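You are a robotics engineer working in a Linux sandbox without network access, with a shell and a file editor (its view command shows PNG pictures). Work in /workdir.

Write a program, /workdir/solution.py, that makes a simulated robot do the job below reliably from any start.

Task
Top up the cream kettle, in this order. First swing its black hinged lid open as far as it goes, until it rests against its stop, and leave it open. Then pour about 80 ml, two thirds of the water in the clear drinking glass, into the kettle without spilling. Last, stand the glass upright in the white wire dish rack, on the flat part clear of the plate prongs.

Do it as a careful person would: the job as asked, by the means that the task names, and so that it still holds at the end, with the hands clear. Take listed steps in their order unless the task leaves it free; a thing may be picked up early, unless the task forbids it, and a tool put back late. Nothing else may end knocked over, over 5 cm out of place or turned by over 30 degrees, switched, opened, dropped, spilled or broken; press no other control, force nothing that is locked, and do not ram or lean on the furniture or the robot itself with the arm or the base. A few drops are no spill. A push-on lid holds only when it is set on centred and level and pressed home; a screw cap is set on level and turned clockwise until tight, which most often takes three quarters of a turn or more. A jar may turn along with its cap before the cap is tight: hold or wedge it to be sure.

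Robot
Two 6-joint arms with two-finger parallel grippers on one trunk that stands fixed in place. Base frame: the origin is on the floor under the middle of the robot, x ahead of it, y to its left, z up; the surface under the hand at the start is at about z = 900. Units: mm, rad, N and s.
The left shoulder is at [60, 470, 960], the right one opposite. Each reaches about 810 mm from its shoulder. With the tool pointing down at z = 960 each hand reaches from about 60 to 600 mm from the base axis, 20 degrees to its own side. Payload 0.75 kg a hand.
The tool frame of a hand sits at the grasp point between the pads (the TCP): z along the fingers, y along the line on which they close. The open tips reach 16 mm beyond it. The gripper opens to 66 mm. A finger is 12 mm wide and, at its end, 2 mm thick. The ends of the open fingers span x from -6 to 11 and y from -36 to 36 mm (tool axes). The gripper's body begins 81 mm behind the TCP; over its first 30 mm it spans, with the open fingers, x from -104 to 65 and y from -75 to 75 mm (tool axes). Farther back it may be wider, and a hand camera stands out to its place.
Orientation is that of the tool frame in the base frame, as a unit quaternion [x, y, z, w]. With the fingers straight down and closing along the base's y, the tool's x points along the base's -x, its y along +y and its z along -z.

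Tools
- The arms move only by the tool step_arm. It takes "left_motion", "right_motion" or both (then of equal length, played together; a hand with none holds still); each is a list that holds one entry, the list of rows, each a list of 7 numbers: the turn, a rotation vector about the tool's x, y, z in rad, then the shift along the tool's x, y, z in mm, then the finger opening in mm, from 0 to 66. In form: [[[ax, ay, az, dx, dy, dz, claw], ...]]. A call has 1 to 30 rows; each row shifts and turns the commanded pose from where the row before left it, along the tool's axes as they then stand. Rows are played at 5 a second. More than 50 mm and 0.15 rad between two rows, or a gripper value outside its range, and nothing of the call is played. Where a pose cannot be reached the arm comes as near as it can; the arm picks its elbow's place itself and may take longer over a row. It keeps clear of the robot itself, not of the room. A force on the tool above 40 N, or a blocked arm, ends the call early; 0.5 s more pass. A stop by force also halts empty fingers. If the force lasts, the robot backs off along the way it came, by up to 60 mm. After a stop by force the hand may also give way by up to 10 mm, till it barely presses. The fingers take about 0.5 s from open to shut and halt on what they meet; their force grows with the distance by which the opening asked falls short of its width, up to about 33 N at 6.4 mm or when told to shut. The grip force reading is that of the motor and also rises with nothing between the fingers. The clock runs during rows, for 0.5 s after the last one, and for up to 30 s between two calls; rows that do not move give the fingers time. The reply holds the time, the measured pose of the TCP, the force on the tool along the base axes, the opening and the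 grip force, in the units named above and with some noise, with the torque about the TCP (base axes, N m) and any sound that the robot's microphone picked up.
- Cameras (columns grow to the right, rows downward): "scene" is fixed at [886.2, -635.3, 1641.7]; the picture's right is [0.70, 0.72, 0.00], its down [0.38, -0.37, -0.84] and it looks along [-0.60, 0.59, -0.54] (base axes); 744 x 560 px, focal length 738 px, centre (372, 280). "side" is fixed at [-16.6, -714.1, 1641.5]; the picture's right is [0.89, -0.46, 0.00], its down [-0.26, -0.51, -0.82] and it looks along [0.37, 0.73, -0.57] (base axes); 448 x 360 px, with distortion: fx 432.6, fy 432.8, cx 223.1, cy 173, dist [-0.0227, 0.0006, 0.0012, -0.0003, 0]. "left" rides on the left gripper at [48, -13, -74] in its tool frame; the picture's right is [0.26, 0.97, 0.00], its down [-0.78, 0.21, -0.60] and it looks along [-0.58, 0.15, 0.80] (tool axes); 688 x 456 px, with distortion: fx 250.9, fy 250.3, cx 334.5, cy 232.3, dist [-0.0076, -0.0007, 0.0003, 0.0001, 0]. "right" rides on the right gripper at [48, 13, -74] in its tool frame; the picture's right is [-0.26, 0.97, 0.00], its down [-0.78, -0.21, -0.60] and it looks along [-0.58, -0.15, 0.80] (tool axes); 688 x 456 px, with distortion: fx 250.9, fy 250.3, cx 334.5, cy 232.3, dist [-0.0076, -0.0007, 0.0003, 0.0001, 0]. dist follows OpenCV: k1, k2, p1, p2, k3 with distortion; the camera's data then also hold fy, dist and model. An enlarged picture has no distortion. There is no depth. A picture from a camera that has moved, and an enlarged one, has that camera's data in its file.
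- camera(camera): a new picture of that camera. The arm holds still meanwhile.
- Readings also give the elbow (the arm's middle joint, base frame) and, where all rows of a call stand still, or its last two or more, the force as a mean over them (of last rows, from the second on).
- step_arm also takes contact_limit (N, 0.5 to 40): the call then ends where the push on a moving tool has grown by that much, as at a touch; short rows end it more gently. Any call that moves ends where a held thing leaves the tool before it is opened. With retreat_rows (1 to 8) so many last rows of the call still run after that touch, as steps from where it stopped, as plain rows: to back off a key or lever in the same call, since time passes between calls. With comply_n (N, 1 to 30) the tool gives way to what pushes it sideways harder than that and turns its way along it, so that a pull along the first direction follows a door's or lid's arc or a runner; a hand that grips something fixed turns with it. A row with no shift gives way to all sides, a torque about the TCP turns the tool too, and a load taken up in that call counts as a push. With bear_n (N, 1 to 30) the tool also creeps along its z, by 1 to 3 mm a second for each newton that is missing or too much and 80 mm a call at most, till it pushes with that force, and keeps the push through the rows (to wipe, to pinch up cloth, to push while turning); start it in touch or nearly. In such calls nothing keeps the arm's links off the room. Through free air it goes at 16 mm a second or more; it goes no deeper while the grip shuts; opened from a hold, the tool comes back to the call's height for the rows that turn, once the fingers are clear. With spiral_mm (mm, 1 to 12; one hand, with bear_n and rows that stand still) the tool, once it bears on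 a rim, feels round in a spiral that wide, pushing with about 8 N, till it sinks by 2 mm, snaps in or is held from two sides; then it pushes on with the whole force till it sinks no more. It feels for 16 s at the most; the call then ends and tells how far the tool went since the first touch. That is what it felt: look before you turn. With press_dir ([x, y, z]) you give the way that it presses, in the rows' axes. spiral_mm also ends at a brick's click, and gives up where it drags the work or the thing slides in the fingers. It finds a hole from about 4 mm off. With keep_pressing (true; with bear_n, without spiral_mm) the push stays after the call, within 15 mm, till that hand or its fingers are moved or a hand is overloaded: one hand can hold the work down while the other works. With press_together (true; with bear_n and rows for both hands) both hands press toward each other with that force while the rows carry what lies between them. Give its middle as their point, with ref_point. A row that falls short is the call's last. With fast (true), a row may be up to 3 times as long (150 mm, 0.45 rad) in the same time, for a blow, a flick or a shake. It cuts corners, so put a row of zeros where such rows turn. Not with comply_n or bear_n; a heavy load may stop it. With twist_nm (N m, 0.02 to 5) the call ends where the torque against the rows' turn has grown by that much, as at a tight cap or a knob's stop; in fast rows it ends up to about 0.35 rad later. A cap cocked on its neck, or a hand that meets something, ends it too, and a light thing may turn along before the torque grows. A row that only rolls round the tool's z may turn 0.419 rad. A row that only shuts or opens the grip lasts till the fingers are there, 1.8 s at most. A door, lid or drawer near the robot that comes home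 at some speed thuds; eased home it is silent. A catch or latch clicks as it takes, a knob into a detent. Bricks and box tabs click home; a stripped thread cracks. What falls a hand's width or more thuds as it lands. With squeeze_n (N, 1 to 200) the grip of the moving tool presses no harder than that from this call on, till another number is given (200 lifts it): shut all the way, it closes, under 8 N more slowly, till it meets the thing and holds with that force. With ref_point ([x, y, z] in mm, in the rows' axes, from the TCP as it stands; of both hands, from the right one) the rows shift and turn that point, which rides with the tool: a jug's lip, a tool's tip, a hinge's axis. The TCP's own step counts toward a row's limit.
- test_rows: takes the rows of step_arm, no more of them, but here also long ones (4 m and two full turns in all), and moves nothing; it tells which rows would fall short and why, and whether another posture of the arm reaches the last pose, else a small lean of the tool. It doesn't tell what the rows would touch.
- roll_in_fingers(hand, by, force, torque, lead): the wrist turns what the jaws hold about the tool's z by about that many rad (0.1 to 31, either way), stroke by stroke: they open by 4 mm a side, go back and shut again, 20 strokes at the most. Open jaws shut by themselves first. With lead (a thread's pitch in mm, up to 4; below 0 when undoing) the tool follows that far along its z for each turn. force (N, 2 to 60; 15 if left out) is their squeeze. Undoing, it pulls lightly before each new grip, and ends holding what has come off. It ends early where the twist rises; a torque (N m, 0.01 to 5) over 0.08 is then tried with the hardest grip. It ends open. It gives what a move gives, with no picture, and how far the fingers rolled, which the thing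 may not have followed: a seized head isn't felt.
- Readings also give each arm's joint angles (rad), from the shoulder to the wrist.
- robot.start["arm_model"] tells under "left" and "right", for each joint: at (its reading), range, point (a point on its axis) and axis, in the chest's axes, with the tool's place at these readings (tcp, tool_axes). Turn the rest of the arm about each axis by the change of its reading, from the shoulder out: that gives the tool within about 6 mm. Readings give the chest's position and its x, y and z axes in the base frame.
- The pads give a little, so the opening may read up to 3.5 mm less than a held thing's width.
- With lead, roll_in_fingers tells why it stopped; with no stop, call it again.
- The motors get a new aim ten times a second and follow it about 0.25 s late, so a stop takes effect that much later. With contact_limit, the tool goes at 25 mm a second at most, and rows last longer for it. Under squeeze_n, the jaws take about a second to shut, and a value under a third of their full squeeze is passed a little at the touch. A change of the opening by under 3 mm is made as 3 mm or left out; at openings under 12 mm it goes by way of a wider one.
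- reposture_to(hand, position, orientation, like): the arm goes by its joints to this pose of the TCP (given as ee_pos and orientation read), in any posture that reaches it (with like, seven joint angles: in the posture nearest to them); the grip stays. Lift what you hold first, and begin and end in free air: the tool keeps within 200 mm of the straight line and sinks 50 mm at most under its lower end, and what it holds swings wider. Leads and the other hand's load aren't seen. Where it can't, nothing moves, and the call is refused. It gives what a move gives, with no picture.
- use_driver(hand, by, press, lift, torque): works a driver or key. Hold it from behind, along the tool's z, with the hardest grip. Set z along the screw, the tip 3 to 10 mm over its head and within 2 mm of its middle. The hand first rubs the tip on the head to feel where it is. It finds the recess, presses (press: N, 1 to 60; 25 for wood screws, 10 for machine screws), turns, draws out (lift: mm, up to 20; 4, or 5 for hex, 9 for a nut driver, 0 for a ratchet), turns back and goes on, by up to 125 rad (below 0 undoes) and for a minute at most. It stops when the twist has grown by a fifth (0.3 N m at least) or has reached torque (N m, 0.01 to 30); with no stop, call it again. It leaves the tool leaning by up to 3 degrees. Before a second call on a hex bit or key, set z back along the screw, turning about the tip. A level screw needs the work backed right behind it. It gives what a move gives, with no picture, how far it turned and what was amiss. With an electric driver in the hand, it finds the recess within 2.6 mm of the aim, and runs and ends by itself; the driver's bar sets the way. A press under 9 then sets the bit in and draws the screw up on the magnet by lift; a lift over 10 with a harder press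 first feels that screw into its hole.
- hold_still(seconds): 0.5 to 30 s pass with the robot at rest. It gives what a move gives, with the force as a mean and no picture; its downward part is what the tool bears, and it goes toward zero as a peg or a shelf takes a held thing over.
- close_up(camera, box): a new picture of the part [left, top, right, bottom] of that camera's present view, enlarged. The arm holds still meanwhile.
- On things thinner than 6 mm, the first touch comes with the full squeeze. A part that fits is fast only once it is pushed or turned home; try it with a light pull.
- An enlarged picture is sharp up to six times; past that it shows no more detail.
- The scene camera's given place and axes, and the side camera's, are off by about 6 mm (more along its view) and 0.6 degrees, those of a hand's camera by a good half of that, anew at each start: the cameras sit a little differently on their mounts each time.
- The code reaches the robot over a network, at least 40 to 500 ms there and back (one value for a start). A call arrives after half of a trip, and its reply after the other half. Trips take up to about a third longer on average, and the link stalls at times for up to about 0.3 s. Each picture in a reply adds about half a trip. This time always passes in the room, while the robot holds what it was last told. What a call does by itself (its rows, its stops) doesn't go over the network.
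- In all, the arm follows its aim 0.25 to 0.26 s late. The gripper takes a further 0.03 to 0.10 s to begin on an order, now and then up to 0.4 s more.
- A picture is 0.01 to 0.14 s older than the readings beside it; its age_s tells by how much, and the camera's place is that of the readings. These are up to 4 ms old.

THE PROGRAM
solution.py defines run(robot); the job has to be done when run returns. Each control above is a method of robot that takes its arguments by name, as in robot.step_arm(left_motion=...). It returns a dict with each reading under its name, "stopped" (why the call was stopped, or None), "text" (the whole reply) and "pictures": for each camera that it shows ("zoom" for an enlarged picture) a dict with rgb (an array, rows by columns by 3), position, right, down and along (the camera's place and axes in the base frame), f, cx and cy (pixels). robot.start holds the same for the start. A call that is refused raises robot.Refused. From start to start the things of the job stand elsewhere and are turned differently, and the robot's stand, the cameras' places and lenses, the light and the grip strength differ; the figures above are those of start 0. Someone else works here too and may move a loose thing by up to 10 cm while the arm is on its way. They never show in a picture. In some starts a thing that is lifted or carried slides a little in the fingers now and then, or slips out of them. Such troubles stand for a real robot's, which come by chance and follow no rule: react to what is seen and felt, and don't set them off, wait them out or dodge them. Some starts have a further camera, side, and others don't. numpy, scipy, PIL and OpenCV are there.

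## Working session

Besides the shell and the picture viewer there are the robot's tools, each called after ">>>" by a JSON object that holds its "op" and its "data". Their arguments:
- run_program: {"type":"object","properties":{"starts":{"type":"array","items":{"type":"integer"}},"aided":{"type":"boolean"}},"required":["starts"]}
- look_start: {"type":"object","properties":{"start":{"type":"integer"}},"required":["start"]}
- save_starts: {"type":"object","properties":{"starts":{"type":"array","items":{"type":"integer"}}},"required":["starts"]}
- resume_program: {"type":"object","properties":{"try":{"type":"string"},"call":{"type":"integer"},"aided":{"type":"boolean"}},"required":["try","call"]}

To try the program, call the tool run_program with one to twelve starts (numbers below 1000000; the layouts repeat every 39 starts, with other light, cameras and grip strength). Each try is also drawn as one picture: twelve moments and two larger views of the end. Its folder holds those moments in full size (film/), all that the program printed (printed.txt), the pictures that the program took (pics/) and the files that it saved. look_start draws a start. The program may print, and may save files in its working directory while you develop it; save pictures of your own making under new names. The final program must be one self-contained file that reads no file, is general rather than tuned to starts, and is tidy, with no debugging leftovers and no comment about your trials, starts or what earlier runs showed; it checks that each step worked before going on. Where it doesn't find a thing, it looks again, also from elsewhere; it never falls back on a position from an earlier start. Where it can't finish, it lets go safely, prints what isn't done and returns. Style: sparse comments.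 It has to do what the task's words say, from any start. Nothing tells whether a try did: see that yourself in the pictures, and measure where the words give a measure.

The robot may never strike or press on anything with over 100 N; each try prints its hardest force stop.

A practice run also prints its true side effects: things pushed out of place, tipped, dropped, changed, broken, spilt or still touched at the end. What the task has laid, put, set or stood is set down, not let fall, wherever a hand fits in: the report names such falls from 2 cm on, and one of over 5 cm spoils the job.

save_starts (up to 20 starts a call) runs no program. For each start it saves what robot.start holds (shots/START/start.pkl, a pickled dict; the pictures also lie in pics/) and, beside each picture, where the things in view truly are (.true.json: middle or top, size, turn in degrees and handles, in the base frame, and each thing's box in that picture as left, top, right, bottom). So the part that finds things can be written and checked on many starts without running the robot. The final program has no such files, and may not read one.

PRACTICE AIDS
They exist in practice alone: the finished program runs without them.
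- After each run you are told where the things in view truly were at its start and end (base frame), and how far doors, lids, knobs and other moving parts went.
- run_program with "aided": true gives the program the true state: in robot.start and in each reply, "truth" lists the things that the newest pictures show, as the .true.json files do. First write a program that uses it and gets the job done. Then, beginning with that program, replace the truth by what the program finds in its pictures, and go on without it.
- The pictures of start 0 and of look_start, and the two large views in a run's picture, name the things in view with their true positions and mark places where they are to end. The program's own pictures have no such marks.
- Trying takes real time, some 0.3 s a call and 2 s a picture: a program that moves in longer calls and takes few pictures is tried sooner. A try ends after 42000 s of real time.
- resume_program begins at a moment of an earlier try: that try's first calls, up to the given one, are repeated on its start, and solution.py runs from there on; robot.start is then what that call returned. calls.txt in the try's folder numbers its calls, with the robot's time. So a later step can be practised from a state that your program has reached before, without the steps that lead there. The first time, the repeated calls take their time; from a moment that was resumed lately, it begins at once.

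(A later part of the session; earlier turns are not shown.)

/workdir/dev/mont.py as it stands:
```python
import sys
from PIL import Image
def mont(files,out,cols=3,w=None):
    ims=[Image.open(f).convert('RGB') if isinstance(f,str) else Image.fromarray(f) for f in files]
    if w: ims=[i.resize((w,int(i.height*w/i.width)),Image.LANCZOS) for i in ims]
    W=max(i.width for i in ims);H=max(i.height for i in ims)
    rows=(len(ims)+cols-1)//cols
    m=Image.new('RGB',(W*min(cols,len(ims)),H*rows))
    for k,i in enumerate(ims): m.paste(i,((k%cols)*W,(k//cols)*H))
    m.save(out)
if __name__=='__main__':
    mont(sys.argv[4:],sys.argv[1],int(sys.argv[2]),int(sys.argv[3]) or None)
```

>>> {"op": "run_program", "data": {"starts": [2107,2110,2113,2116,2119,2122,2125,2128,2131,2134,2137,2140]}}

```text
start 2107: the program ran to its end; ended at 466 s after 227 calls; force stops 0; side effects: none; picture: runs/038_start2107/film.png
truly, at the start (base frame, mm): kettle lid middle [411.0, 17.0, 1099.0], turned to -0.0 degrees (shut 0.0, open 82.0); drinking glass middle [415.0, 157.0, 956.0], turned 78.0 degrees; kettle middle [410.0, -11.0, 998.0], turned -90.0 degrees; rack top [595.0, 310.0, 928.0], turned -90.0 degrees; sponge middle [450.0, 605.0, 916.0]; dishwasher tablet middle [570.0, -470.0, 911.0], turned -83.0 degrees; dishwasher tablet middle [567.0, -432.0, 911.0], turned -86.0 degrees; tablet dish middle [570.0, -470.0, 917.0], turned -86.0 degrees; dishwasher tablet middle [573.0, -508.0, 911.0], turned -80.0 degrees; mug middle [565.0, -325.0, 947.0], turned -130.0 degrees; steel scourer middle [563.0, 606.0, 915.0]; dishwasher program dial middle [255.0, 340.0, 777.0], turned to 0.0 degrees (shut 0.0, open 240.0); washing-up liquid middle [665.0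, 605.0, 1012.0], turned -15.0 degrees; carrot end middle [615.0, -665.0, 914.0], turned -80.0 degrees; carrot end middle [595.0, -700.0, 918.0], turned 50.0 degrees; teaspoon middle [665.0, -510.0, 907.0], turned -82.0 degrees
truly, at the end (base frame, mm): kettle lid middle [409.0, -33.0, 1156.0], turned to 81.9 degrees (shut 0.0, open 82.0); drinking glass middle [622.0, 439.0, 984.0], turned 149.0 degrees; kettle middle [408.0, -11.0, 998.0], turned -89.0 degrees; rack top [595.0, 310.0, 928.0], turned -90.0 degrees; sponge middle [450.0, 605.0, 916.0]; dishwasher tablet middle [570.0, -470.0, 911.0], turned -83.0 degrees; dishwasher tablet middle [567.0, -432.0, 911.0], turned -86.0 degrees; tablet dish middle [570.0, -470.0, 917.0], turned -86.0 degrees; dishwasher tablet middle [573.0, -508.0, 911.0], turned -80.0 degrees; steel scourer middle [563.0, 606.0, 915.0]; mug middle [565.0, -325.0, 947.0], turned -130.0 degrees; washing-up liquid middle [665.0, 605.0, 1012.0], turned -15.0 degrees; carrot end middle [615.0, -665.0, 914.0], turned -80.0 degrees; carrot end middle [595.0, -700.0, 918.0], turned 50.0 degrees
truly, parts that move: kettle lid turns from 0 (shut) to 82 (open) degrees: -0 at the start, -0 to 82 on the way, 81.9 at the end; dishwasher program dial turns from 0 (shut) to 240 (open) degrees: 0 at the start, 0 to 0 on the way, 0 at the end; kettle switch turns from 0 (shut) to 14 (open) degrees: -0 at the start, -0 to -0 on the way, 0 at the end; top kitchen unit drawer slides from 0 (shut) to 460 (open) mm: 0 at the start, 0 to 0 on the way, 0 at the end; soap pump slides from 0 (shut) to 13 (open) mm: -0 at the start, -0 to -0 on the way, -0 at the end
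Poured 85 of 122 ml

start 2110: the program ran to its end; ended at 525 s after 278 calls; force stops 0; side effects: none; picture: runs/038_start2110/film.png
truly, at the start (base frame, mm): kettle lid middle [366.0, -123.0, 1099.0], turned to -0.0 degrees (shut 0.0, open 82.0); drinking glass middle [322.0, 139.0, 956.0], turned 12.0 degrees; kettle middle [349.0, -101.0, 998.0], turned 129.0 degrees; rack top [595.0, 210.0, 928.0], turned -90.0 degrees; sponge middle [450.0, 505.0, 916.0]; mug middle [565.0, -425.0, 947.0], turned -130.0 degrees; steel scourer middle [563.0, 506.0, 915.0]; dishwasher tablet middle [567.0, -532.0, 911.0], turned -86.0 degrees; dishwasher tablet middle [570.0, -570.0, 911.0], turned -83.0 degrees; tablet dish middle [570.0, -570.0, 917.0], turned -86.0 degrees; dishwasher tablet middle [573.0, -608.0, 911.0], turned -80.0 degrees; washing-up liquid middle [665.0, 505.0, 1012.0], turned -15.0 degrees; top kitchen unit drawer middle [484.0, -353.0, 772.0], slid to 0.0 (shut 0.0, open 460.0); dishwasher program dial middle [255.0, 240.0, 777.0], turned to 0.0 degrees (shut 0.0, open 240.0)
truly, at the end (base frame, mm): kettle lid middle [335.0, -84.0, 1156.0], turned to 81.9 degrees (shut 0.0, open 82.0); drinking glass middle [623.0, 338.0, 984.0], turned 102.0 degrees; kettle middle [349.0, -100.0, 998.0], turned 128.0 degrees; rack top [595.0, 210.0, 928.0], turned -90.0 degrees; sponge middle [450.0, 505.0, 916.0]; mug middle [565.0, -425.0, 947.0], turned -130.0 degrees; steel scourer middle [563.0, 506.0, 915.0]; dishwasher tablet middle [567.0, -532.0, 911.0], turned -86.0 degrees; dishwasher tablet middle [570.0, -570.0, 911.0], turned -83.0 degrees; tablet dish middle [570.0, -570.0, 917.0], turned -86.0 degrees;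 dishwasher tablet middle [573.0, -608.0, 911.0], turned -80.0 degrees; washing-up liquid middle [665.0, 505.0, 1012.0], turned -15.0 degrees; top kitchen unit drawer middle [484.0, -353.0, 772.0], slid to 0.0 (shut 0.0, open 460.0); dishwasher program dial middle [255.0, 240.0, 777.0], turned to 0.0 degrees (shut 0.0, open 240.0)
truly, parts that move: kettle lid turns from 0 (shut) to 82 (open) degrees: -0 at the start, -0 to 82 on the way, 81.9 at the end; top kitchen unit drawer slides from 0 (shut) to 460 (open) mm: 0 at the start, 0 to 0 on the way, 0 at the end; dishwasher program dial turns from 0 (shut) to 240 (open) degrees: 0 at the start, 0 to 0 on the way, 0 at the end; kettle switch turns from 0 (shut) to 14 (open) degrees: -0 at the start, -0 to -0 on the way, 0 at the end; dishwasher power button slides from 0 (shut) to 2 (open) mm: -0 at the start, -0 to -0 on the way, -0 at the end; dishwasher start button slides from 0 (shut) to 2 (open) mm: -0 at the start, -0 to -0 on the way, -0 at the end; soap pump slides from 0 (shut) to 13 (open) mm: -0 at the start, -0 to -0 on the way, -0 at the end
Poured 78 of 121 ml

start 2113: the program ran to its end; ended at 441 s after 230 calls; force stops 0; side effects: none; picture: runs/038_start2113/film.png
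truly, at the start (base frame, mm): kettle lid middle [378.0, -55.0, 1099.0], turned to -0.0 degrees (shut 0.0, open 82.0); drinking glass middle [367.0, 320.0, 956.0], turned 115.0 degrees; kettle middle [351.0, -46.0, 998.0], turned 164.0 degrees; rack top [595.0, 310.0, 928.0], turned -90.0 degrees; sponge middle [450.0, 605.0, 916.0]; dishwasher tablet middle [567.0, -432.0, 911.0], turned -86.0 degrees; dishwasher tablet middle [570.0, -470.0, 911.0], turned -83.0 degrees; tablet dish middle [570.0, -470.0, 917.0], turned -86.0 degrees; dishwasher tablet middle [573.0, -508.0, 911.0], turned -80.0 degrees; steel scourer middle [563.0, 606.0, 915.0]; mug middle [565.0, -325.0, 947.0], turned -130.0 degrees; dishwasher program dial middle [255.0, 340.0, 777.0], turned to 0.0 degrees (shut 0.0, open 240.0); washing-up liquid middle [665.0, 605.0, 1012.0], turned -15.0 degrees; carrot end middle [615.0, -665.0, 914.0], turned -80.0 degrees; carrot end middle [595.0, -700.0, 918.0], turned 50.0 degrees
truly, at the end (base frame, mm): kettle lid middle [330.0, -41.0, 1156.0], turned to 82.0 degrees (shut 0.0, open 82.0); drinking glass middle [622.0, 439.0, 984.0], turned 170.0 degrees; kettle middle [352.0, -47.0, 998.0], turned 164.0 degrees; rack top [595.0, 310.0, 928.0], turned -90.0 degrees; sponge middle [450.0, 605.0, 916.0]; dishwasher tablet middle [567.0, -432.0, 911.0], turned -86.0 degrees; dishwasher tablet middle [570.0, -470.0, 911.0], turned -83.0 degrees; tablet dish middle [570.0, -470.0, 917.0], turned -86.0 degrees; dishwasher tablet middle [573.0, -508.0, 911.0], turned -80.0 degrees; mug middle [565.0, -325.0, 947.0], turned -130.0 degrees; steel scourer middle [563.0, 606.0, 915.0]; dishwasher program dial middle [255.0, 340.0, 777.0], turned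 to 0.0 degrees (shut 0.0, open 240.0); washing-up liquid middle [665.0, 605.0, 1012.0], turned -15.0 degrees; carrot end middle [615.0, -665.0, 914.0], turned -80.0 degrees; carrot end middle [595.0, -700.0, 918.0], turned 50.0 degrees; teaspoon middle [665.0, -510.0, 907.0], turned -82.0 degrees
truly, parts that move: kettle lid turns from 0 (shut) to 82 (open) degrees: -0 at the start, -0 to 82 on the way, 82 at the end; dishwasher program dial turns from 0 (shut) to 240 (open) degrees: 0 at the start, 0 to 0 on the way, 0 at the end; kettle switch turns from 0 (shut) to 14 (open) degrees: -0 at the start, -0 to -0 on the way, 0 at the end; dishwasher power button slides from 0 (shut) to 2 (open) mm: -0 at the start, -0 to -0 on the way, -0 at the end; top kitchen unit drawer slides from 0 (shut) to 460 (open) mm: 0 at the start, 0 to 0 on the way, 0 at the end; dishwasher start button slides from 0 (shut) to 2 (open) mm: -0 at the start, -0 to -0 on the way, -0 at the end; soap pump slides from 0 (shut) to 13 (open) mm: -0 at the start, -0 to -0 on the way, -0 at the end
Poured 79 of 120 ml

start 2116: the program ran to its end; ended at 610 s after 289 calls; force stops 0; side effects: none; picture: runs/038_start2116/film.png
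truly, at the start (base frame, mm): kettle lid middle [362.0, -89.0, 1099.0], turned to -0.0 degrees (shut 0.0, open 82.0); drinking glass middle [467.0, 189.0, 956.0], turned -91.0 degrees; kettle middle [366.0, -61.0, 998.0], turned 82.0 degrees; rack top [595.0, 310.0, 928.0], turned -90.0 degrees; sponge middle [450.0, 605.0, 916.0]; dishwasher tablet middle [567.0, -432.0, 911.0], turned -86.0 degrees; dishwasher tablet middle [570.0, -470.0, 911.0], turned -83.0 degrees; tablet dish middle [570.0, -470.0, 917.0], turned -86.0 degrees; dishwasher tablet middle [573.0, -508.0, 911.0], turned -80.0 degrees; mug middle [565.0, -325.0, 947.0], turned -130.0 degrees; steel scourer middle [563.0, 606.0, 915.0]; dishwasher power button middle [264.0, 400.0, 771.0], slid to -0.0 (shut 0.0, open 2.0); dishwasher program dial middle [255.0, 340.0, 777.0], turned to 0.0 degrees (shut 0.0, open 240.0); washing-up liquid middle [665.0, 605.0, 1012.0], turned -15.0 degrees; carrot end middle [615.0, -665.0, 914.0], turned -80.0 degrees; carrot end middle [595.0, -700.0, 918.0], turned 50.0 degrees
truly, at the end (base frame, mm): kettle lid middle [364.0, -38.0, 1156.0], turned to 81.8 degrees (shut 0.0, open 82.0); drinking glass middle [623.0, 439.0, 984.0], turned 10.0 degrees; kettle middle [361.0, -59.0, 998.0], turned 83.0 degrees; rack top [595.0, 310.0, 928.0], turned -90.0 degrees; sponge middle [450.0, 605.0, 916.0]; dishwasher tablet middle [567.0, -432.0, 911.0], turned -86.0 degrees; dishwasher tablet middle [570.0, -470.0, 911.0], turned -83.0 degrees; tablet dish middle [570.0, -470.0, 917.0], turned -86.0 degrees; dishwasher tablet middle [573.0, -508.0, 911.0], turned -80.0 degrees; steel scourer middle [563.0, 606.0, 915.0]; mug middle [565.0, -325.0, 947.0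], turned -130.0 degrees; dishwasher power button middle [264.0, 400.0, 771.0], slid to -0.0 (shut 0.0, open 2.0); dishwasher program dial middle [255.0, 340.0, 777.0], turned to 0.0 degrees (shut 0.0, open 240.0); washing-up liquid middle [665.0, 605.0, 1012.0], turned -15.0 degrees; carrot end middle [615.0, -665.0, 914.0], turned -80.0 degrees; carrot end middle [595.0, -700.0, 918.0], turned 50.0 degrees
truly, parts that move: kettle lid turns from 0 (shut) to 82 (open) degrees: -0 at the start, -0 to 82 on the way, 81.8 at the end; dishwasher power button slides from 0 (shut) to 2 (open) mm: -0 at the start, -0 to -0 on the way, -0 at the end; dishwasher program dial turns from 0 (shut) to 240 (open) degrees: 0 at the start, 0 to 0 on the way, 0 at the end; kettle switch turns from 0 (shut) to 14 (open) degrees: -0 at the start, -0 to -0 on the way, 0 at the end; dishwasher start button slides from 0 (shut) to 2 (open) mm: -0 at the start, -0 to -0 on the way, -0 at the end; top kitchen unit drawer slides from 0 (shut) to 460 (open) mm: 0 at the start, 0 to 0 on the way, 0 at the end; soap pump slides from 0 (shut) to 13 (open) mm: -0 at the start, -0 to -0 on the way, -0 at the end
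Poured 85 of 124 ml

start 2119: the program ran to its end; ended at 503 s after 248 calls; force stops 1, the hardest at 40 N; side effects: none; picture: runs/038_start2119/film.png
truly, at the start (base frame, mm): kettle lid middle [380.0, -117.0, 1099.0], turned to -0.0 degrees (shut 0.0, open 82.0); drinking glass middle [413.0, 177.0, 956.0], turned -135.0 degrees; kettle middle [352.0, -115.0, 998.0], turned 176.0 degrees; rack top [595.0, 110.0, 928.0], turned -90.0 degrees; sponge middle [450.0, 405.0, 916.0]; mug middle [565.0, -525.0, 947.0], turned -130.0 degrees; steel scourer middle [563.0, 406.0, 915.0]; dishwasher tablet middle [567.0, -632.0, 911.0], turned -86.0 degrees; washing-up liquid middle [665.0, 405.0, 1012.0], turned -15.0 degrees; dishwasher tablet middle [570.0, -670.0, 911.0], turned -83.0 degrees; tablet dish middle [570.0, -670.0, 917.0], turned -86.0 degrees; top kitchen unit drawer middle [484.0, -453.0, 772.0], slid to 0.0 (shut 0.0, open 460.0); dishwasher tablet middle [573.0, -708.0, 911.0], turned -80.0 degrees; dinner plate middle [642.0, -330.0, 912.0], turned -90.0 degrees
truly, at the end (base frame, mm): kettle lid middle [326.0, -103.0, 1156.0], turned to 82.0 degrees (shut 0.0, open 82.0); drinking glass middle [621.0, 208.0, 984.0], turned -146.0 degrees; kettle middle [348.0, -106.0, 998.0], turned 171.0 degrees; rack top [595.0, 110.0, 928.0], turned -90.0 degrees; sponge middle [450.0, 405.0, 916.0]; mug middle [565.0, -525.0, 947.0], turned -130.0 degrees; steel scourer middle [563.0, 406.0, 915.0]; dishwasher tablet middle [567.0, -632.0, 911.0], turned -86.0 degrees; washing-up liquid middle [665.0, 405.0, 1012.0], turned -15.0 degrees; dishwasher tablet middle [570.0, -670.0, 911.0], turned -83.0 degrees; tablet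 dish middle [570.0, -670.0, 917.0], turned -86.0 degrees; top kitchen unit drawer middle [484.0, -453.0, 772.0], slid to 0.0 (shut 0.0, open 460.0); dishwasher tablet middle [573.0, -708.0, 911.0], turned -80.0 degrees; dinner plate middle [642.0, -330.0, 912.0], turned -90.0 degrees
truly, parts that move: kettle lid turns from 0 (shut) to 82 (open) degrees: -0 at the start, -0 to 82 on the way, 82 at the end; top kitchen unit drawer slides from 0 (shut) to 460 (open) mm: 0 at the start, 0 to 0 on the way, 0 at the end; kettle switch turns from 0 (shut) to 14 (open) degrees: -0 at the start, -0 to -0 on the way, 0 at the end; dishwasher program dial turns from 0 (shut) to 240 (open) degrees: 0 at the start, 0 to 0 on the way, 0 at the end; dishwasher power button slides from 0 (shut) to 2 (open) mm: -0 at the start, -0 to -0 on the way, -0 at the end; soap pump slides from 0 (shut) to 13 (open) mm: -0 at the start, -0 to -0 on the way, -0 at the end
Poured 77 of 120 ml

start 2122: the program ran to its end; ended at 499 s after 240 calls; force stops 0; side effects: none; picture: runs/038_start2122/film.png
truly, at the start (base frame, mm): kettle lid middle [404.0, -122.0, 1099.0], turned to -0.0 degrees (shut 0.0, open 82.0); drinking glass middle [454.0, 125.0, 956.0], turned 114.0 degrees; kettle middle [403.0, -150.0, 998.0], turned -92.0 degrees; rack top [595.0, 260.0, 928.0], turned -90.0 degrees; sponge middle [450.0, 555.0, 916.0]; dishwasher tablet middle [567.0, -482.0, 911.0], turned -86.0 degrees; mug middle [565.0, -375.0, 947.0], turned -130.0 degrees; steel scourer middle [563.0, 556.0, 915.0]; dishwasher tablet middle [570.0, -520.0, 911.0], turned -83.0 degrees; tablet dish middle [570.0, -520.0, 917.0], turned -86.0 degrees; dishwasher tablet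 middle [573.0, -558.0, 911.0], turned -80.0 degrees; kettle switch middle [306.0, -172.0, 922.0], turned to -0.0 degrees (shut 0.0, open 14.0); washing-up liquid middle [665.0, 555.0, 1012.0], turned -15.0 degrees; dishwasher program dial middle [255.0, 290.0, 777.0], turned to 0.0 degrees (shut 0.0, open 240.0)
truly, at the end (base frame, mm): kettle lid middle [403.0, -172.0, 1156.0], turned to 82.0 degrees (shut 0.0, open 82.0); drinking glass middle [621.0, 389.0, 984.0], turned -180.0 degrees; kettle middle [403.0, -150.0, 998.0], turned -91.0 degrees; rack top [595.0, 260.0, 928.0], turned -90.0 degrees; sponge middle [450.0, 555.0, 916.0]; steel scourer middle [563.0, 556.0, 915.0]; dishwasher tablet middle [567.0, -482.0, 911.0], turned -86.0 degrees; mug middle [565.0, -375.0, 947.0], turned -130.0 degrees; dishwasher tablet middle [570.0, -520.0, 911.0], turned -83.0 degrees; tablet dish middle [570.0, -520.0, 917.0], turned -86.0 degrees; dishwasher tablet middle [573.0, -558.0, 911.0], turned -80.0 degrees; kettle switch middle [306.0, -172.0, 922.0], turned to 0.0 degrees (shut 0.0, open 14.0); washing-up liquid middle [665.0, 555.0, 1012.0], turned -15.0 degrees; dishwasher program dial middle [255.0, 290.0, 777.0], turned to 0.0 degrees (shut 0.0, open 240.0)
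truly, parts that move: kettle lid turns from 0 (shut) to 82 (open) degrees: -0 at the start, -0 to 82 on the way, 82 at the end; kettle switch turns from 0 (shut) to 14 (open) degrees: -0 at the start, -0 to -0 on the way, 0 at the end; dishwasher program dial turns from 0 (shut) to 240 (open) degrees: 0 at the start, 0 to 0 on the way, 0 at the end; dishwasher start button slides from 0 (shut) to 2 (open) mm: -0 at the start, -0 to -0 on the way, -0 at the end; top kitchen unit drawer slides from 0 (shut) to 460 (open) mm: 0 at the start, 0 to 0 on the way, 0 at the end; soap pump slides from 0 (shut) to 13 (open) mm: -0 at the start, -0 to -0 on the way, -0 at the end
Poured 85 of 120 ml

start 2125: the program ran to its end; ended at 611 s after 281 calls; force stops 0; side effects: none; picture: runs/038_start2125/film.png
truly, at the start (base frame, mm): kettle lid middle [323.0, -141.0, 1099.0], turned to -0.0 degrees (shut 0.0, open 82.0); drinking glass middle [329.0, 87.0, 956.0], turned 78.0 degrees; kettle middle [331.0, -114.0, 998.0], turned 73.0 degrees; rack top [595.0, 210.0, 928.0], turned -90.0 degrees; sponge middle [450.0, 505.0, 916.0]; mug middle [565.0, -425.0, 947.0], turned -130.0 degrees; steel scourer middle [563.0, 506.0, 915.0]; dishwasher tablet middle [567.0, -532.0, 911.0], turned -86.0 degrees; dishwasher tablet middle [570.0, -570.0, 911.0], turned -83.0 degrees; tablet dish middle [570.0, -570.0, 917.0], turned -86.0 degrees; dishwasher tablet middle [573.0, -608.0, 911.0], turned -80.0 degrees; washing-up liquid middle [665.0, 505.0, 1012.0], turned -15.0 degrees; kettle switch middle [431.0, -120.0, 922.0], turned to -0.0 degrees (shut 0.0, open 14.0); top kitchen unit drawer middle [484.0, -353.0, 772.0], slid to 0.0 (shut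 0.0, open 460.0); dishwasher program dial middle [255.0, 240.0, 777.0], turned to 0.0 degrees (shut 0.0, open 240.0)
truly, at the end (base frame, mm): kettle lid middle [384.0, -132.0, 1156.0], turned to 81.9 degrees (shut 0.0, open 82.0); drinking glass middle [622.0, 338.0, 984.0], turned 160.0 degrees; kettle middle [379.0, -154.0, 998.0], turned 77.0 degrees; rack top [595.0, 210.0, 928.0], turned -90.0 degrees; sponge middle [450.0, 505.0, 916.0]; mug middle [565.0, -425.0, 947.0], turned -130.0 degrees; steel scourer middle [563.0, 506.0, 915.0]; dishwasher tablet middle [567.0, -532.0, 911.0], turned -86.0 degrees; dishwasher tablet middle [570.0, -570.0, 911.0], turned -83.0 degrees; tablet dish middle [570.0, -570.0, 917.0], turned -86.0 degrees; dishwasher tablet middle [573.0, -608.0, 911.0], turned -80.0 degrees; washing-up liquid middle [665.0, 505.0, 1012.0], turned -15.0 degrees; kettle switch middle [479.0, -153.0, 922.0], turned to 0.0 degrees (shut 0.0, open 14.0); top kitchen unit drawer middle [484.0, -353.0, 772.0], slid to 0.0 (shut 0.0, open 460.0); dishwasher program dial middle [255.0, 240.0, 777.0], turned to 0.0 degrees (shut 0.0, open 240.0)
truly, parts that move: kettle lid turns from 0 (shut) to 82 (open) degrees: -0 at the start, -0 to 82 on the way, 81.9 at the end; kettle switch turns from 0 (shut) to 14 (open) degrees: -0 at the start, -0 to -0 on the way, 0 at the end; top kitchen unit drawer slides from 0 (shut) to 460 (open) mm: 0 at the start, 0 to 0 on the way, 0 at the end; dishwasher program dial turns from 0 (shut) to 240 (open) degrees: 0 at the start, 0 to 0 on the way, 0 at the end; dishwasher start button slides from 0 (shut) to 2 (open) mm: -0 at the start, -0 to -0 on the way, -0 at the end; dishwasher power button slides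 from 0 (shut) to 2 (open) mm: -0 at the start, -0 to -0 on the way, -0 at the end; soap pump slides from 0 (shut) to 13 (open) mm: -0 at the start, -0 to -0 on the way, -0 at the end
Setback: the kettle is not where it was
Poured 79 of 122 ml

start 2128: the program ran to its end; ended at 423 s after 229 calls; force stops 0; side effects: none; picture: runs/038_start2128/film.png
truly, at the start (base frame, mm): kettle lid middle [346.0, -64.0, 1099.0], turned to -0.0 degrees (shut 0.0, open 82.0); drinking glass middle [446.0, 281.0, 956.0], turned 21.0 degrees; kettle middle [362.0, -87.0, 998.0], turned -55.0 degrees; rack top [595.0, 310.0, 928.0], turned -90.0 degrees; sponge middle [450.0, 605.0, 916.0]; dishwasher tablet middle [570.0, -470.0, 911.0], turned -83.0 degrees; dishwasher tablet middle [567.0, -432.0, 911.0], turned -86.0 degrees; tablet dish middle [570.0, -470.0, 917.0], turned -86.0 degrees; dishwasher tablet middle [573.0, -508.0, 911.0], turned -80.0 degrees; mug middle [565.0, -325.0, 947.0], turned -130.0 degrees; steel scourer middle [563.0, 606.0, 915.0]; kettle switch middle [296.0, -162.0, 922.0], turned to -0.0 degrees (shut 0.0, open 14.0); washing-up liquid middle [665.0, 605.0, 1012.0], turned -15.0 degrees; carrot end middle [615.0, -665.0, 914.0], turned -80.0 degrees; carrot end middle [595.0, -700.0, 918.0], turned 50.0 degrees; teaspoon middle [665.0, -510.0, 907.0], turned -82.0 degrees
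truly, at the end (base frame, mm): kettle lid middle [375.0, -102.0, 1156.0], turned to 82.0 degrees (shut 0.0, open 82.0); drinking glass middle [622.0, 439.0, 984.0], turned 77.0 degrees; kettle middle [362.0, -85.0, 998.0], turned -54.0 degrees; rack top [595.0, 310.0, 928.0], turned -90.0 degrees; sponge middle [450.0, 605.0, 916.0]; dishwasher tablet middle [570.0, -470.0, 911.0], turned -83.0 degrees; dishwasher tablet middle [567.0, -432.0, 911.0], turned -86.0 degrees; tablet dish middle [570.0, -470.0, 917.0], turned -86.0 degrees; dishwasher tablet middle [573.0, -508.0, 911.0], turned -80.0 degrees; steel scourer middle [563.0, 606.0, 915.0]; mug middle [565.0, -325.0, 947.0], turned -130.0 degrees; kettle switch middle [298.0, -161.0, 922.0], turned to 0.0 degrees (shut 0.0, open 14.0); washing-up liquid middle [665.0, 605.0, 1012.0], turned -15.0 degrees; carrot end middle [615.0, -665.0, 914.0], turned -80.0 degrees; carrot end middle [595.0, -700.0, 918.0], turned 50.0 degrees
truly, parts that move: kettle lid turns from 0 (shut) to 82 (open) degrees: -0 at the start, -0 to 82 on the way, 82 at the end; kettle switch turns from 0 (shut) to 14 (open) degrees: -0 at the start, -0 to -0 on the way, 0 at the end; dishwasher program dial turns from 0 (shut) to 240 (open) degrees: 0 at the start, 0 to 0 on the way, 0 at the end; top kitchen unit drawer slides from 0 (shut) to 460 (open) mm: 0 at the start, 0 to 0 on the way, 0 at the end; soap pump slides from 0 (shut) to 13 (open) mm: -0 at the start, -0 to -0 on the way, -0 at the end
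Poured 82 of 120 ml

start 2131: the program ran to its end; ended at 456 s after 226 calls; force stops 0; side effects: none; picture: runs/038_start2131/film.png
truly, at the start (base frame, mm): kettle lid middle [394.0, 29.0, 1099.0], turned to -0.0 degrees (shut 0.0, open 82.0); drinking glass middle [339.0, 262.0, 956.0], turned -115.0 degrees; kettle middle [408.0, 53.0, 998.0], turned 61.0 degrees; rack top [645.0, 360.0, 928.0], turned -90.0 degrees; sponge middle [500.0, 655.0, 916.0]; dishwasher power button middle [314.0, 450.0, 771.0], slid to -0.0 (shut 0.0, open 2.0); dishwasher program dial middle [305.0, 390.0, 777.0], turned to 0.0 degrees (shut 0.0, open 240.0); dishwasher tablet middle [623.0, -458.0, 911.0], turned -80.0 degrees; dishwasher tablet middle [620.0, -420.0, 911.0], turned -83.0 degrees; tablet dish middle [620.0, -420.0, 917.0], turned -86.0 degrees; dishwasher tablet middle [617.0, -382.0, 911.0], turned -86.0 degrees; steel scourer middle [613.0, 656.0, 915.0]; mug middle [615.0, -275.0, 947.0], turned -130.0 degrees
truly, at the end (base frame, mm): kettle lid middle [417.0, 74.0, 1156.0], turned to 82.0 degrees (shut 0.0, open 82.0); drinking glass middle [672.0, 489.0, 984.0], turned -48.0 degrees; kettle middle [407.0, 54.0, 998.0], turned 62.0 degrees; rack top [645.0, 360.0, 928.0], turned -90.0 degrees; sponge middle [500.0, 655.0, 916.0]; dishwasher program dial middle [305.0, 390.0, 777.0], turned to 0.0 degrees (shut 0.0, open 240.0); dishwasher tablet middle [623.0, -458.0, 911.0], turned -80.0 degrees; dishwasher tablet middle [620.0, -420.0, 911.0], turned -83.0 degrees; tablet dish middle [620.0, -420.0, 917.0], turned -86.0 degrees; dishwasher tablet middle [617.0, -382.0, 911.0], turned -86.0 degrees; steel scourer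 middle [613.0, 656.0, 915.0]; mug middle [615.0, -275.0, 947.0], turned -130.0 degrees
truly, parts that move: kettle lid turns from 0 (shut) to 82 (open) degrees: -0 at the start, -0 to 82 on the way, 82 at the end; dishwasher power button slides from 0 (shut) to 2 (open) mm: -0 at the start, -0 to -0 on the way, -0 at the end; dishwasher program dial turns from 0 (shut) to 240 (open) degrees: 0 at the start, 0 to 0 on the way, 0 at the end; kettle switch turns from 0 (shut) to 14 (open) degrees: -0 at the start, -0 to -0 on the way, 0 at the end; dishwasher start button slides from 0 (shut) to 2 (open) mm: -0 at the start, -0 to -0 on the way, -0 at the end; top kitchen unit drawer slides from 0 (shut) to 460 (open) mm: 0 at the start, 0 to 0 on the way, 0 at the end; soap pump slides from 0 (shut) to 13 (open) mm: -0 at the start, -0 to -0 on the way, -0 at the end
Poured 81 of 118 ml

start 2134: the program ran to its end; ended at 721 s after 310 calls; force stops 0; side effects: none; picture: runs/038_start2134/film.png
truly, at the start (base frame, mm): kettle lid middle [418.0, -41.0, 1099.0], turned to -0.0 degrees (shut 0.0, open 82.0); drinking glass middle [456.0, 206.0, 956.0], turned -1.0 degrees; kettle middle [423.0, -13.0, 998.0], turned 82.0 degrees; rack top [695.0, 210.0, 928.0], turned -90.0 degrees; sponge middle [550.0, 505.0, 916.0]; dishwasher power button middle [364.0, 300.0, 771.0], slid to -0.0 (shut 0.0, open 2.0); mug middle [665.0, -425.0, 947.0], turned -130.0 degrees; steel scourer middle [663.0, 506.0, 915.0]; dishwasher tablet middle [667.0, -532.0, 911.0], turned -86.0 degrees; dishwasher program dial middle [355.0, 240.0, 777.0], turned to 0.0 degrees (shut 0.0, open 240.0)
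truly, at the end (base frame, mm): kettle lid middle [424.0, 6.0, 1156.0], turned to 81.9 degrees (shut 0.0, open 82.0); drinking glass middle [697.0, 307.0, 984.0], turned 12.0 degrees; kettle middle [421.0, -16.0, 998.0], turned 81.0 degrees; rack top [695.0, 210.0, 928.0], turned -90.0 degrees; sponge middle [550.0, 505.0, 916.0]; steel scourer middle [663.0, 506.0, 915.0]; mug middle [665.0, -425.0, 947.0], turned -130.0 degrees
truly, parts that move: kettle lid turns from 0 (shut) to 82 (open) degrees: -0 at the start, -0 to 82 on the way, 81.9 at the end; dishwasher power button slides from 0 (shut) to 2 (open) mm: -0 at the start, -0 to -0 on the way, -0 at the end; dishwasher program dial turns from 0 (shut) to 240 (open) degrees: 0 at the start, 0 to 0 on the way, 0 at the end; kettle switch turns from 0 (shut) to 14 (open) degrees: -0 at the start, -0 to -0 on the way, 0 at the end; top kitchen unit drawer slides from 0 (shut) to 460 (open) mm: 0 at the start, 0 to 0 on the way, 0 at the end; soap pump slides from 0 (shut) to 13 (open) mm: -0 at the start, -0 to -0 on the way, -0 at the end
Setback: the glass has slid in the fingers
Poured 71 of 121 ml

start 2137: the program ran to its end; ended at 548 s after 283 calls; force stops 0; side effects: none; picture: runs/038_start2137/film.png
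truly, at the start (base frame, mm): kettle lid middle [392.0, -101.0, 1099.0], turned to -0.0 degrees (shut 0.0, open 82.0); drinking glass middle [431.0, 127.0, 956.0], turned -41.0 degrees; kettle middle [384.0, -74.0, 998.0], turned 108.0 degrees; rack top [645.0, 260.0, 928.0], turned -90.0 degrees; sponge middle [500.0, 555.0, 916.0]; dishwasher tablet middle [617.0, -482.0, 911.0], turned -86.0 degrees; mug middle [615.0, -375.0, 947.0], turned -130.0 degrees; steel scourer middle [613.0, 556.0, 915.0]; dishwasher tablet middle [620.0, -520.0, 911.0], turned -83.0 degrees; tablet dish middle [620.0, -520.0, 917.0], turned -86.0 degrees; dishwasher tablet middle [623.0, -558.0, 911.0], turned -80.0 degrees; dishwasher program dial middle [305.0, 290.0, 777.0], turned to 0.0 degrees (shut 0.0, open 240.0)
truly, at the end (base frame, mm): kettle lid middle [378.0, -56.0, 1156.0], turned to 81.9 degrees (shut 0.0, open 82.0); drinking glass middle [671.0, 357.0, 984.0], turned -63.0 degrees; kettle middle [384.0, -76.0, 998.0], turned 107.0 degrees; rack top [645.0, 260.0, 928.0], turned -90.0 degrees; sponge middle [500.0, 555.0, 916.0]; steel scourer middle [613.0, 556.0, 915.0]; dishwasher tablet middle [617.0, -482.0, 911.0], turned -86.0 degrees; mug middle [615.0, -375.0, 947.0], turned -130.0 degrees; dishwasher tablet middle [620.0, -520.0, 911.0], turned -83.0 degrees; tablet dish middle [620.0, -520.0, 917.0], turned -86.0 degrees; dishwasher tablet middle [623.0, -558.0, 911.0], turned -80.0 degrees; dishwasher program dial middle [305.0, 290.0, 777.0], turned to 0.0 degrees (shut 0.0, open 240.0)
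truly, parts that move: kettle lid turns from 0 (shut) to 82 (open) degrees: -0 at the start, -0 to 82 on the way, 81.9 at the end; dishwasher program dial turns from 0 (shut) to 240 (open) degrees: 0 at the start, 0 to 0 on the way, 0 at the end; kettle switch turns from 0 (shut) to 14 (open) degrees: -0 at the start, -0 to -0 on the way, 0 at the end; dishwasher start button slides from 0 (shut) to 2 (open) mm: -0 at the start, -0 to -0 on the way, -0 at the end; dishwasher power button slides from 0 (shut) to 2 (open) mm: -0 at the start, -0 to -0 on the way, -0 at the end; top kitchen unit drawer slides from 0 (shut) to 460 (open) mm: 0 at the start, 0 to 0 on the way, 0 at the end; soap pump slides from 0 (shut) to 13 (open) mm: -0 at the start, -0 to -0 on the way, -0 at the end
Poured 81 of 120 ml

start 2140: the program ran to its end; ended at 1065 s after 702 calls; force stops 0; side effects: spare glass tipped; spilled 36 ml or g; spare glass was dropped, not set down; something was spilt; picture: runs/038_start2140/film.png
truly, at the start (base frame, mm): kettle lid middle [365.0, -38.0, 1099.0], turned to -0.0 degrees (shut 0.0, open 82.0); drinking glass middle [310.0, 246.0, 956.0], turned 10.0 degrees; kettle middle [361.0, -10.0, 998.0], turned 99.0 degrees; rack top [595.0, 260.0, 928.0], turned -90.0 degrees; sponge middle [450.0, 555.0, 916.0]; dishwasher tablet middle [567.0, -482.0, 911.0], turned -86.0 degrees; mug middle [565.0, -375.0, 947.0], turned -130.0 degrees; steel scourer middle [563.0, 556.0, 915.0]; dishwasher tablet middle [570.0, -520.0, 911.0], turned -83.0 degrees; tablet dish middle [570.0, -520.0, 917.0], turned -86.0 degrees; dishwasher tablet middle [573.0, -558.0, 911.0], turned -80.0 degrees; washing-up liquid middle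 [665.0, 555.0, 1012.0], turned -15.0 degrees
truly, at the end (base frame, mm): kettle lid middle [357.0, 9.0, 1156.0], turned to 82.0 degrees (shut 0.0, open 82.0); drinking glass middle [302.0, 215.0, 930.0], turned -35.0 degrees; kettle middle [361.0, -13.0, 998.0], turned 99.0 degrees; rack top [595.0, 260.0, 928.0], turned -90.0 degrees; sponge middle [450.0, 555.0, 916.0]; dishwasher tablet middle [567.0, -482.0, 911.0], turned -86.0 degrees; mug middle [565.0, -375.0, 947.0], turned -130.0 degrees; steel scourer middle [563.0, 556.0, 915.0]; dishwasher tablet middle [570.0, -520.0, 911.0], turned -83.0 degrees; tablet dish middle [570.0, -520.0, 917.0], turned -86.0 degrees; dishwasher tablet middle [573.0, -558.0, 911.0], turned -80.0 degrees; washing-up liquid middle [665.0, 555.0, 1012.0], turned -15.0 degrees
truly, parts that move: kettle lid turns from 0 (shut) to 82 (open) degrees: -0 at the start, -0 to 82 on the way, 82 at the end; kettle switch turns from 0 (shut) to 14 (open) degrees: -0 at the start, -0 to -0 on the way, 0 at the end; dishwasher program dial turns from 0 (shut) to 240 (open) degrees: 0 at the start, 0 to 0 on the way, 0 at the end; top kitchen unit drawer slides from 0 (shut) to 460 (open) mm: 0 at the start, 0 to 0 on the way, 0 at the end; dishwasher power button slides from 0 (shut) to 2 (open) mm: -0 at the start, -0 to -0 on the way, -0 at the end; dishwasher start button slides from 0 (shut) to 2 (open) mm: -0 at the start, -0 to -0 on the way, -0 at the end; soap pump slides from 0 (shut) to 13 (open) mm: -0 at the start, -0 to -0 on the way, -0 at the end
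Poured 84 of 120 ml
Setback: the left arm was stopped (stopped in row 9 (left hand): the held thing left the tool; the commanded pose is now the measured one)
Setback: could not find the glass
Setback: could not find the glass
Setback: could not find the glass
Setback: could not find the glass
Setback: could not find the glass
Not done: stand the glass in the rack; check once more that the lid is open
```

```bash
cd /workdir; python - <<'EOF'
import os
calls=[l.split() for l in open('runs/038_start2140/calls.txt')]
k=[i for i,c in enumerate(calls) if c[3]=='reposture_to']
print([(calls[i][0],calls[i][1]) for i in k])
i=[i for i in k if float(calls[i][1])>350][0]
print(' | '.join(' '.join([c[0],c[1],c[3]]) for c in calls[i-22:i+3]))
pics=sorted(f for f in os.listdir('runs/038_start2140/pics') if f.endswith('png') and not f.startswith('000'))
n=0
for c in calls[:i+8]:
    if c[3] in('camera','close_up'):
        if int(c[0])>i-20: print(c[0],pics[n],end='; ')
        n+=1
EOF
```

```text
[('2', '2.0'), ('10', '30.5'), ('261', '521.4'), ('294', '572.5')]
239 485.1 close_up | 240 485.5 close_up | 241 486.1 camera | 242 486.5 camera | 243 488.0 camera | 244 488.6 camera | 245 488.9 camera | 246 495.1 step_arm | 247 495.3 camera | 248 498.9 step_arm | 249 499.1 camera | 250 503.0 step_arm | 251 504.1 step_arm | 252 506.0 step_arm | 253 508.8 step_arm | 254 509.0 close_up | 255 509.3 close_up | 256 509.7 camera | 257 515.2 camera | 258 516.3 camera | 259 516.6 camera | 260 520.5 step_arm | 261 521.4 reposture_to | 262 523.1 step_arm | 263 526.0 step_arm
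241 271_scene.png; 242 272_side.png; 243 273_left.png; 244 274_scene.png; 245 275_side.png; 247 277_left.png; 249 279_left.png; 254 284_zoom.png; 255 285_zoom.png; 256 286_left.png; 257 287_left.png; 258 289_scene.png; 259 290_side.png; 266 297_scene.png; 267 298_side.png; 
```

```bash
cd /workdir/dev; P=../runs/038_start2140/pics; python mont.py v.png 3 520 $P/284_zoom.png $P/285_zoom.png $P/286_left.png $P/287_left.png $P/290_side.png $P/298_side.png
```

```text
(no output)
```

View /workdir/dev/v.png

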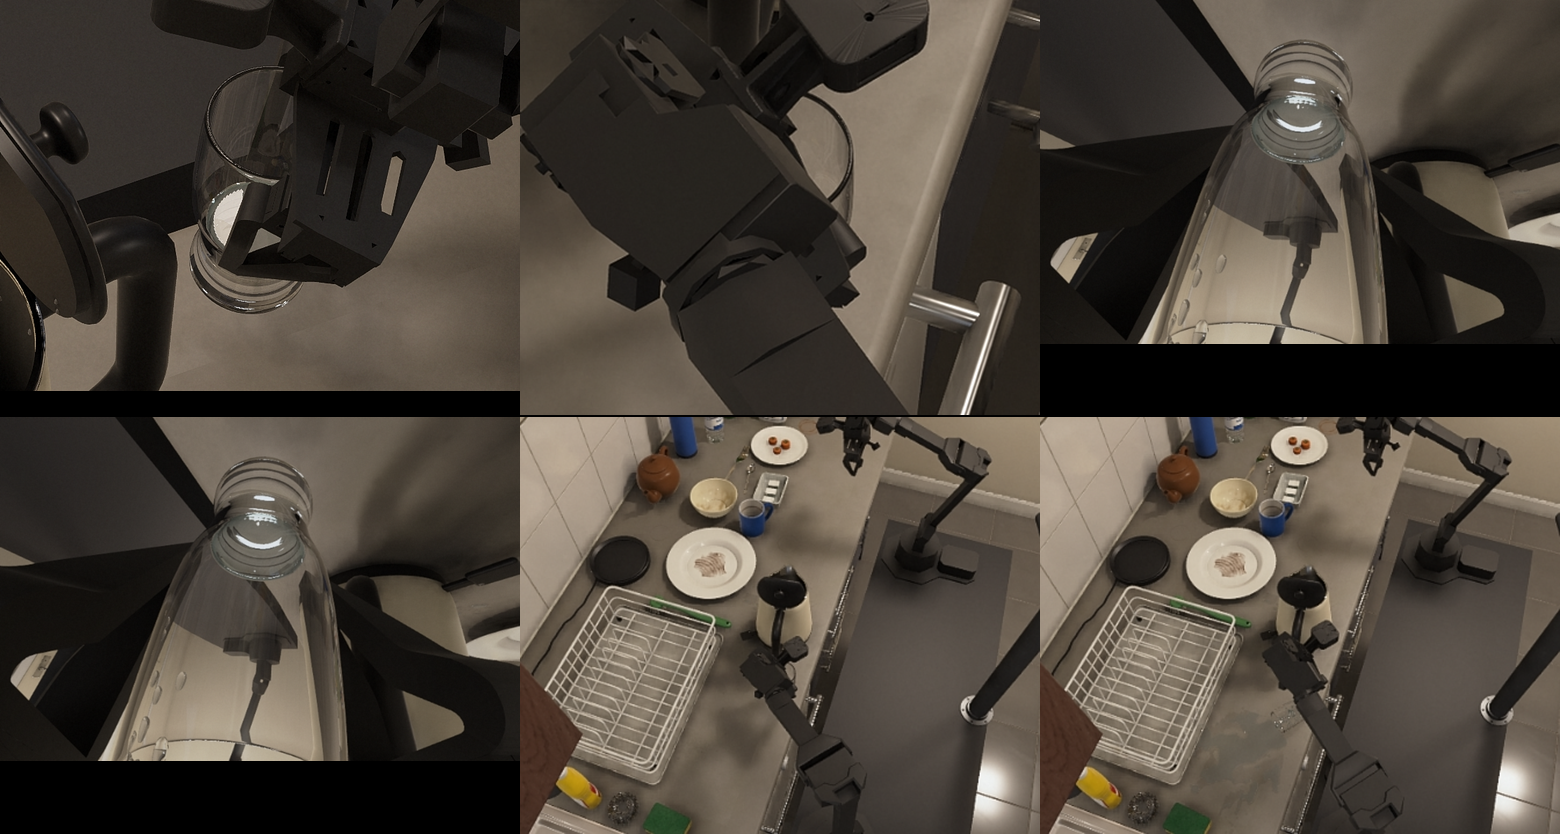

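```bash
cd /workdir; md5sum solution.py runs/038_start2140/solution.py runs/037_start2040/solution.py; grep -nE "open\(|pickle|truth|imwrite|\.save\(|np\.load|start[0-9]|runs/" solution.py | grep -v "lid_is_open"; grep -nE "^(import|from) " solution.py; cd dev; python - <<'EOF'
import glob
from mont import mont
fs=[sorted(glob.glob(f'/workdir/runs/038_start{s}/film/*.png'))[-1] for s in range(2107,2141,3)]
mont(fs,'v.png',4,480)
EOF
```

```text
c6c8c48366b6b8c735df5204fc8182bb  solution.py
c6c8c48366b6b8c735df5204fc8182bb  runs/038_start2140/solution.py
c6c8c48366b6b8c735df5204fc8182bb  runs/037_start2040/solution.py
6:import itertools
7:from contextlib import suppress
8:from copy import deepcopy
10:import cv2
11:import numpy as np
12:from scipy.ndimage import binary_erosion, distance_transform_edt, label, maximum_filter
13:from scipy.spatial.transform import Rotation
```

View /workdir/dev/v.png

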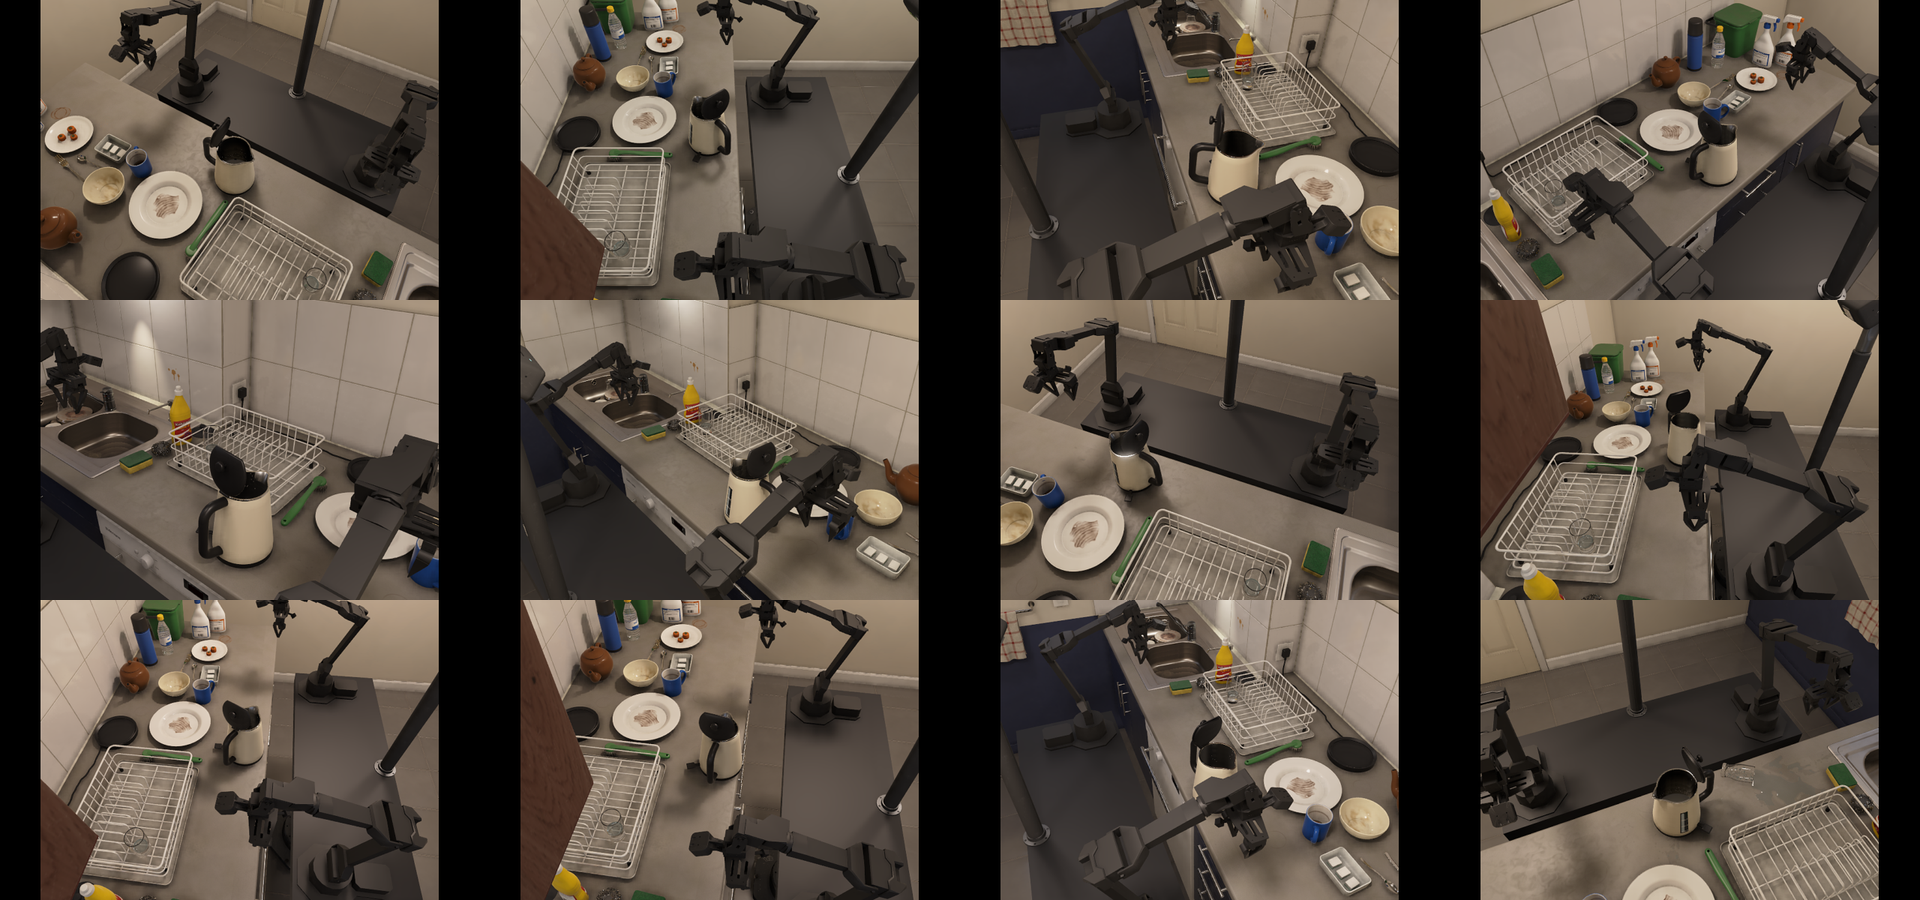

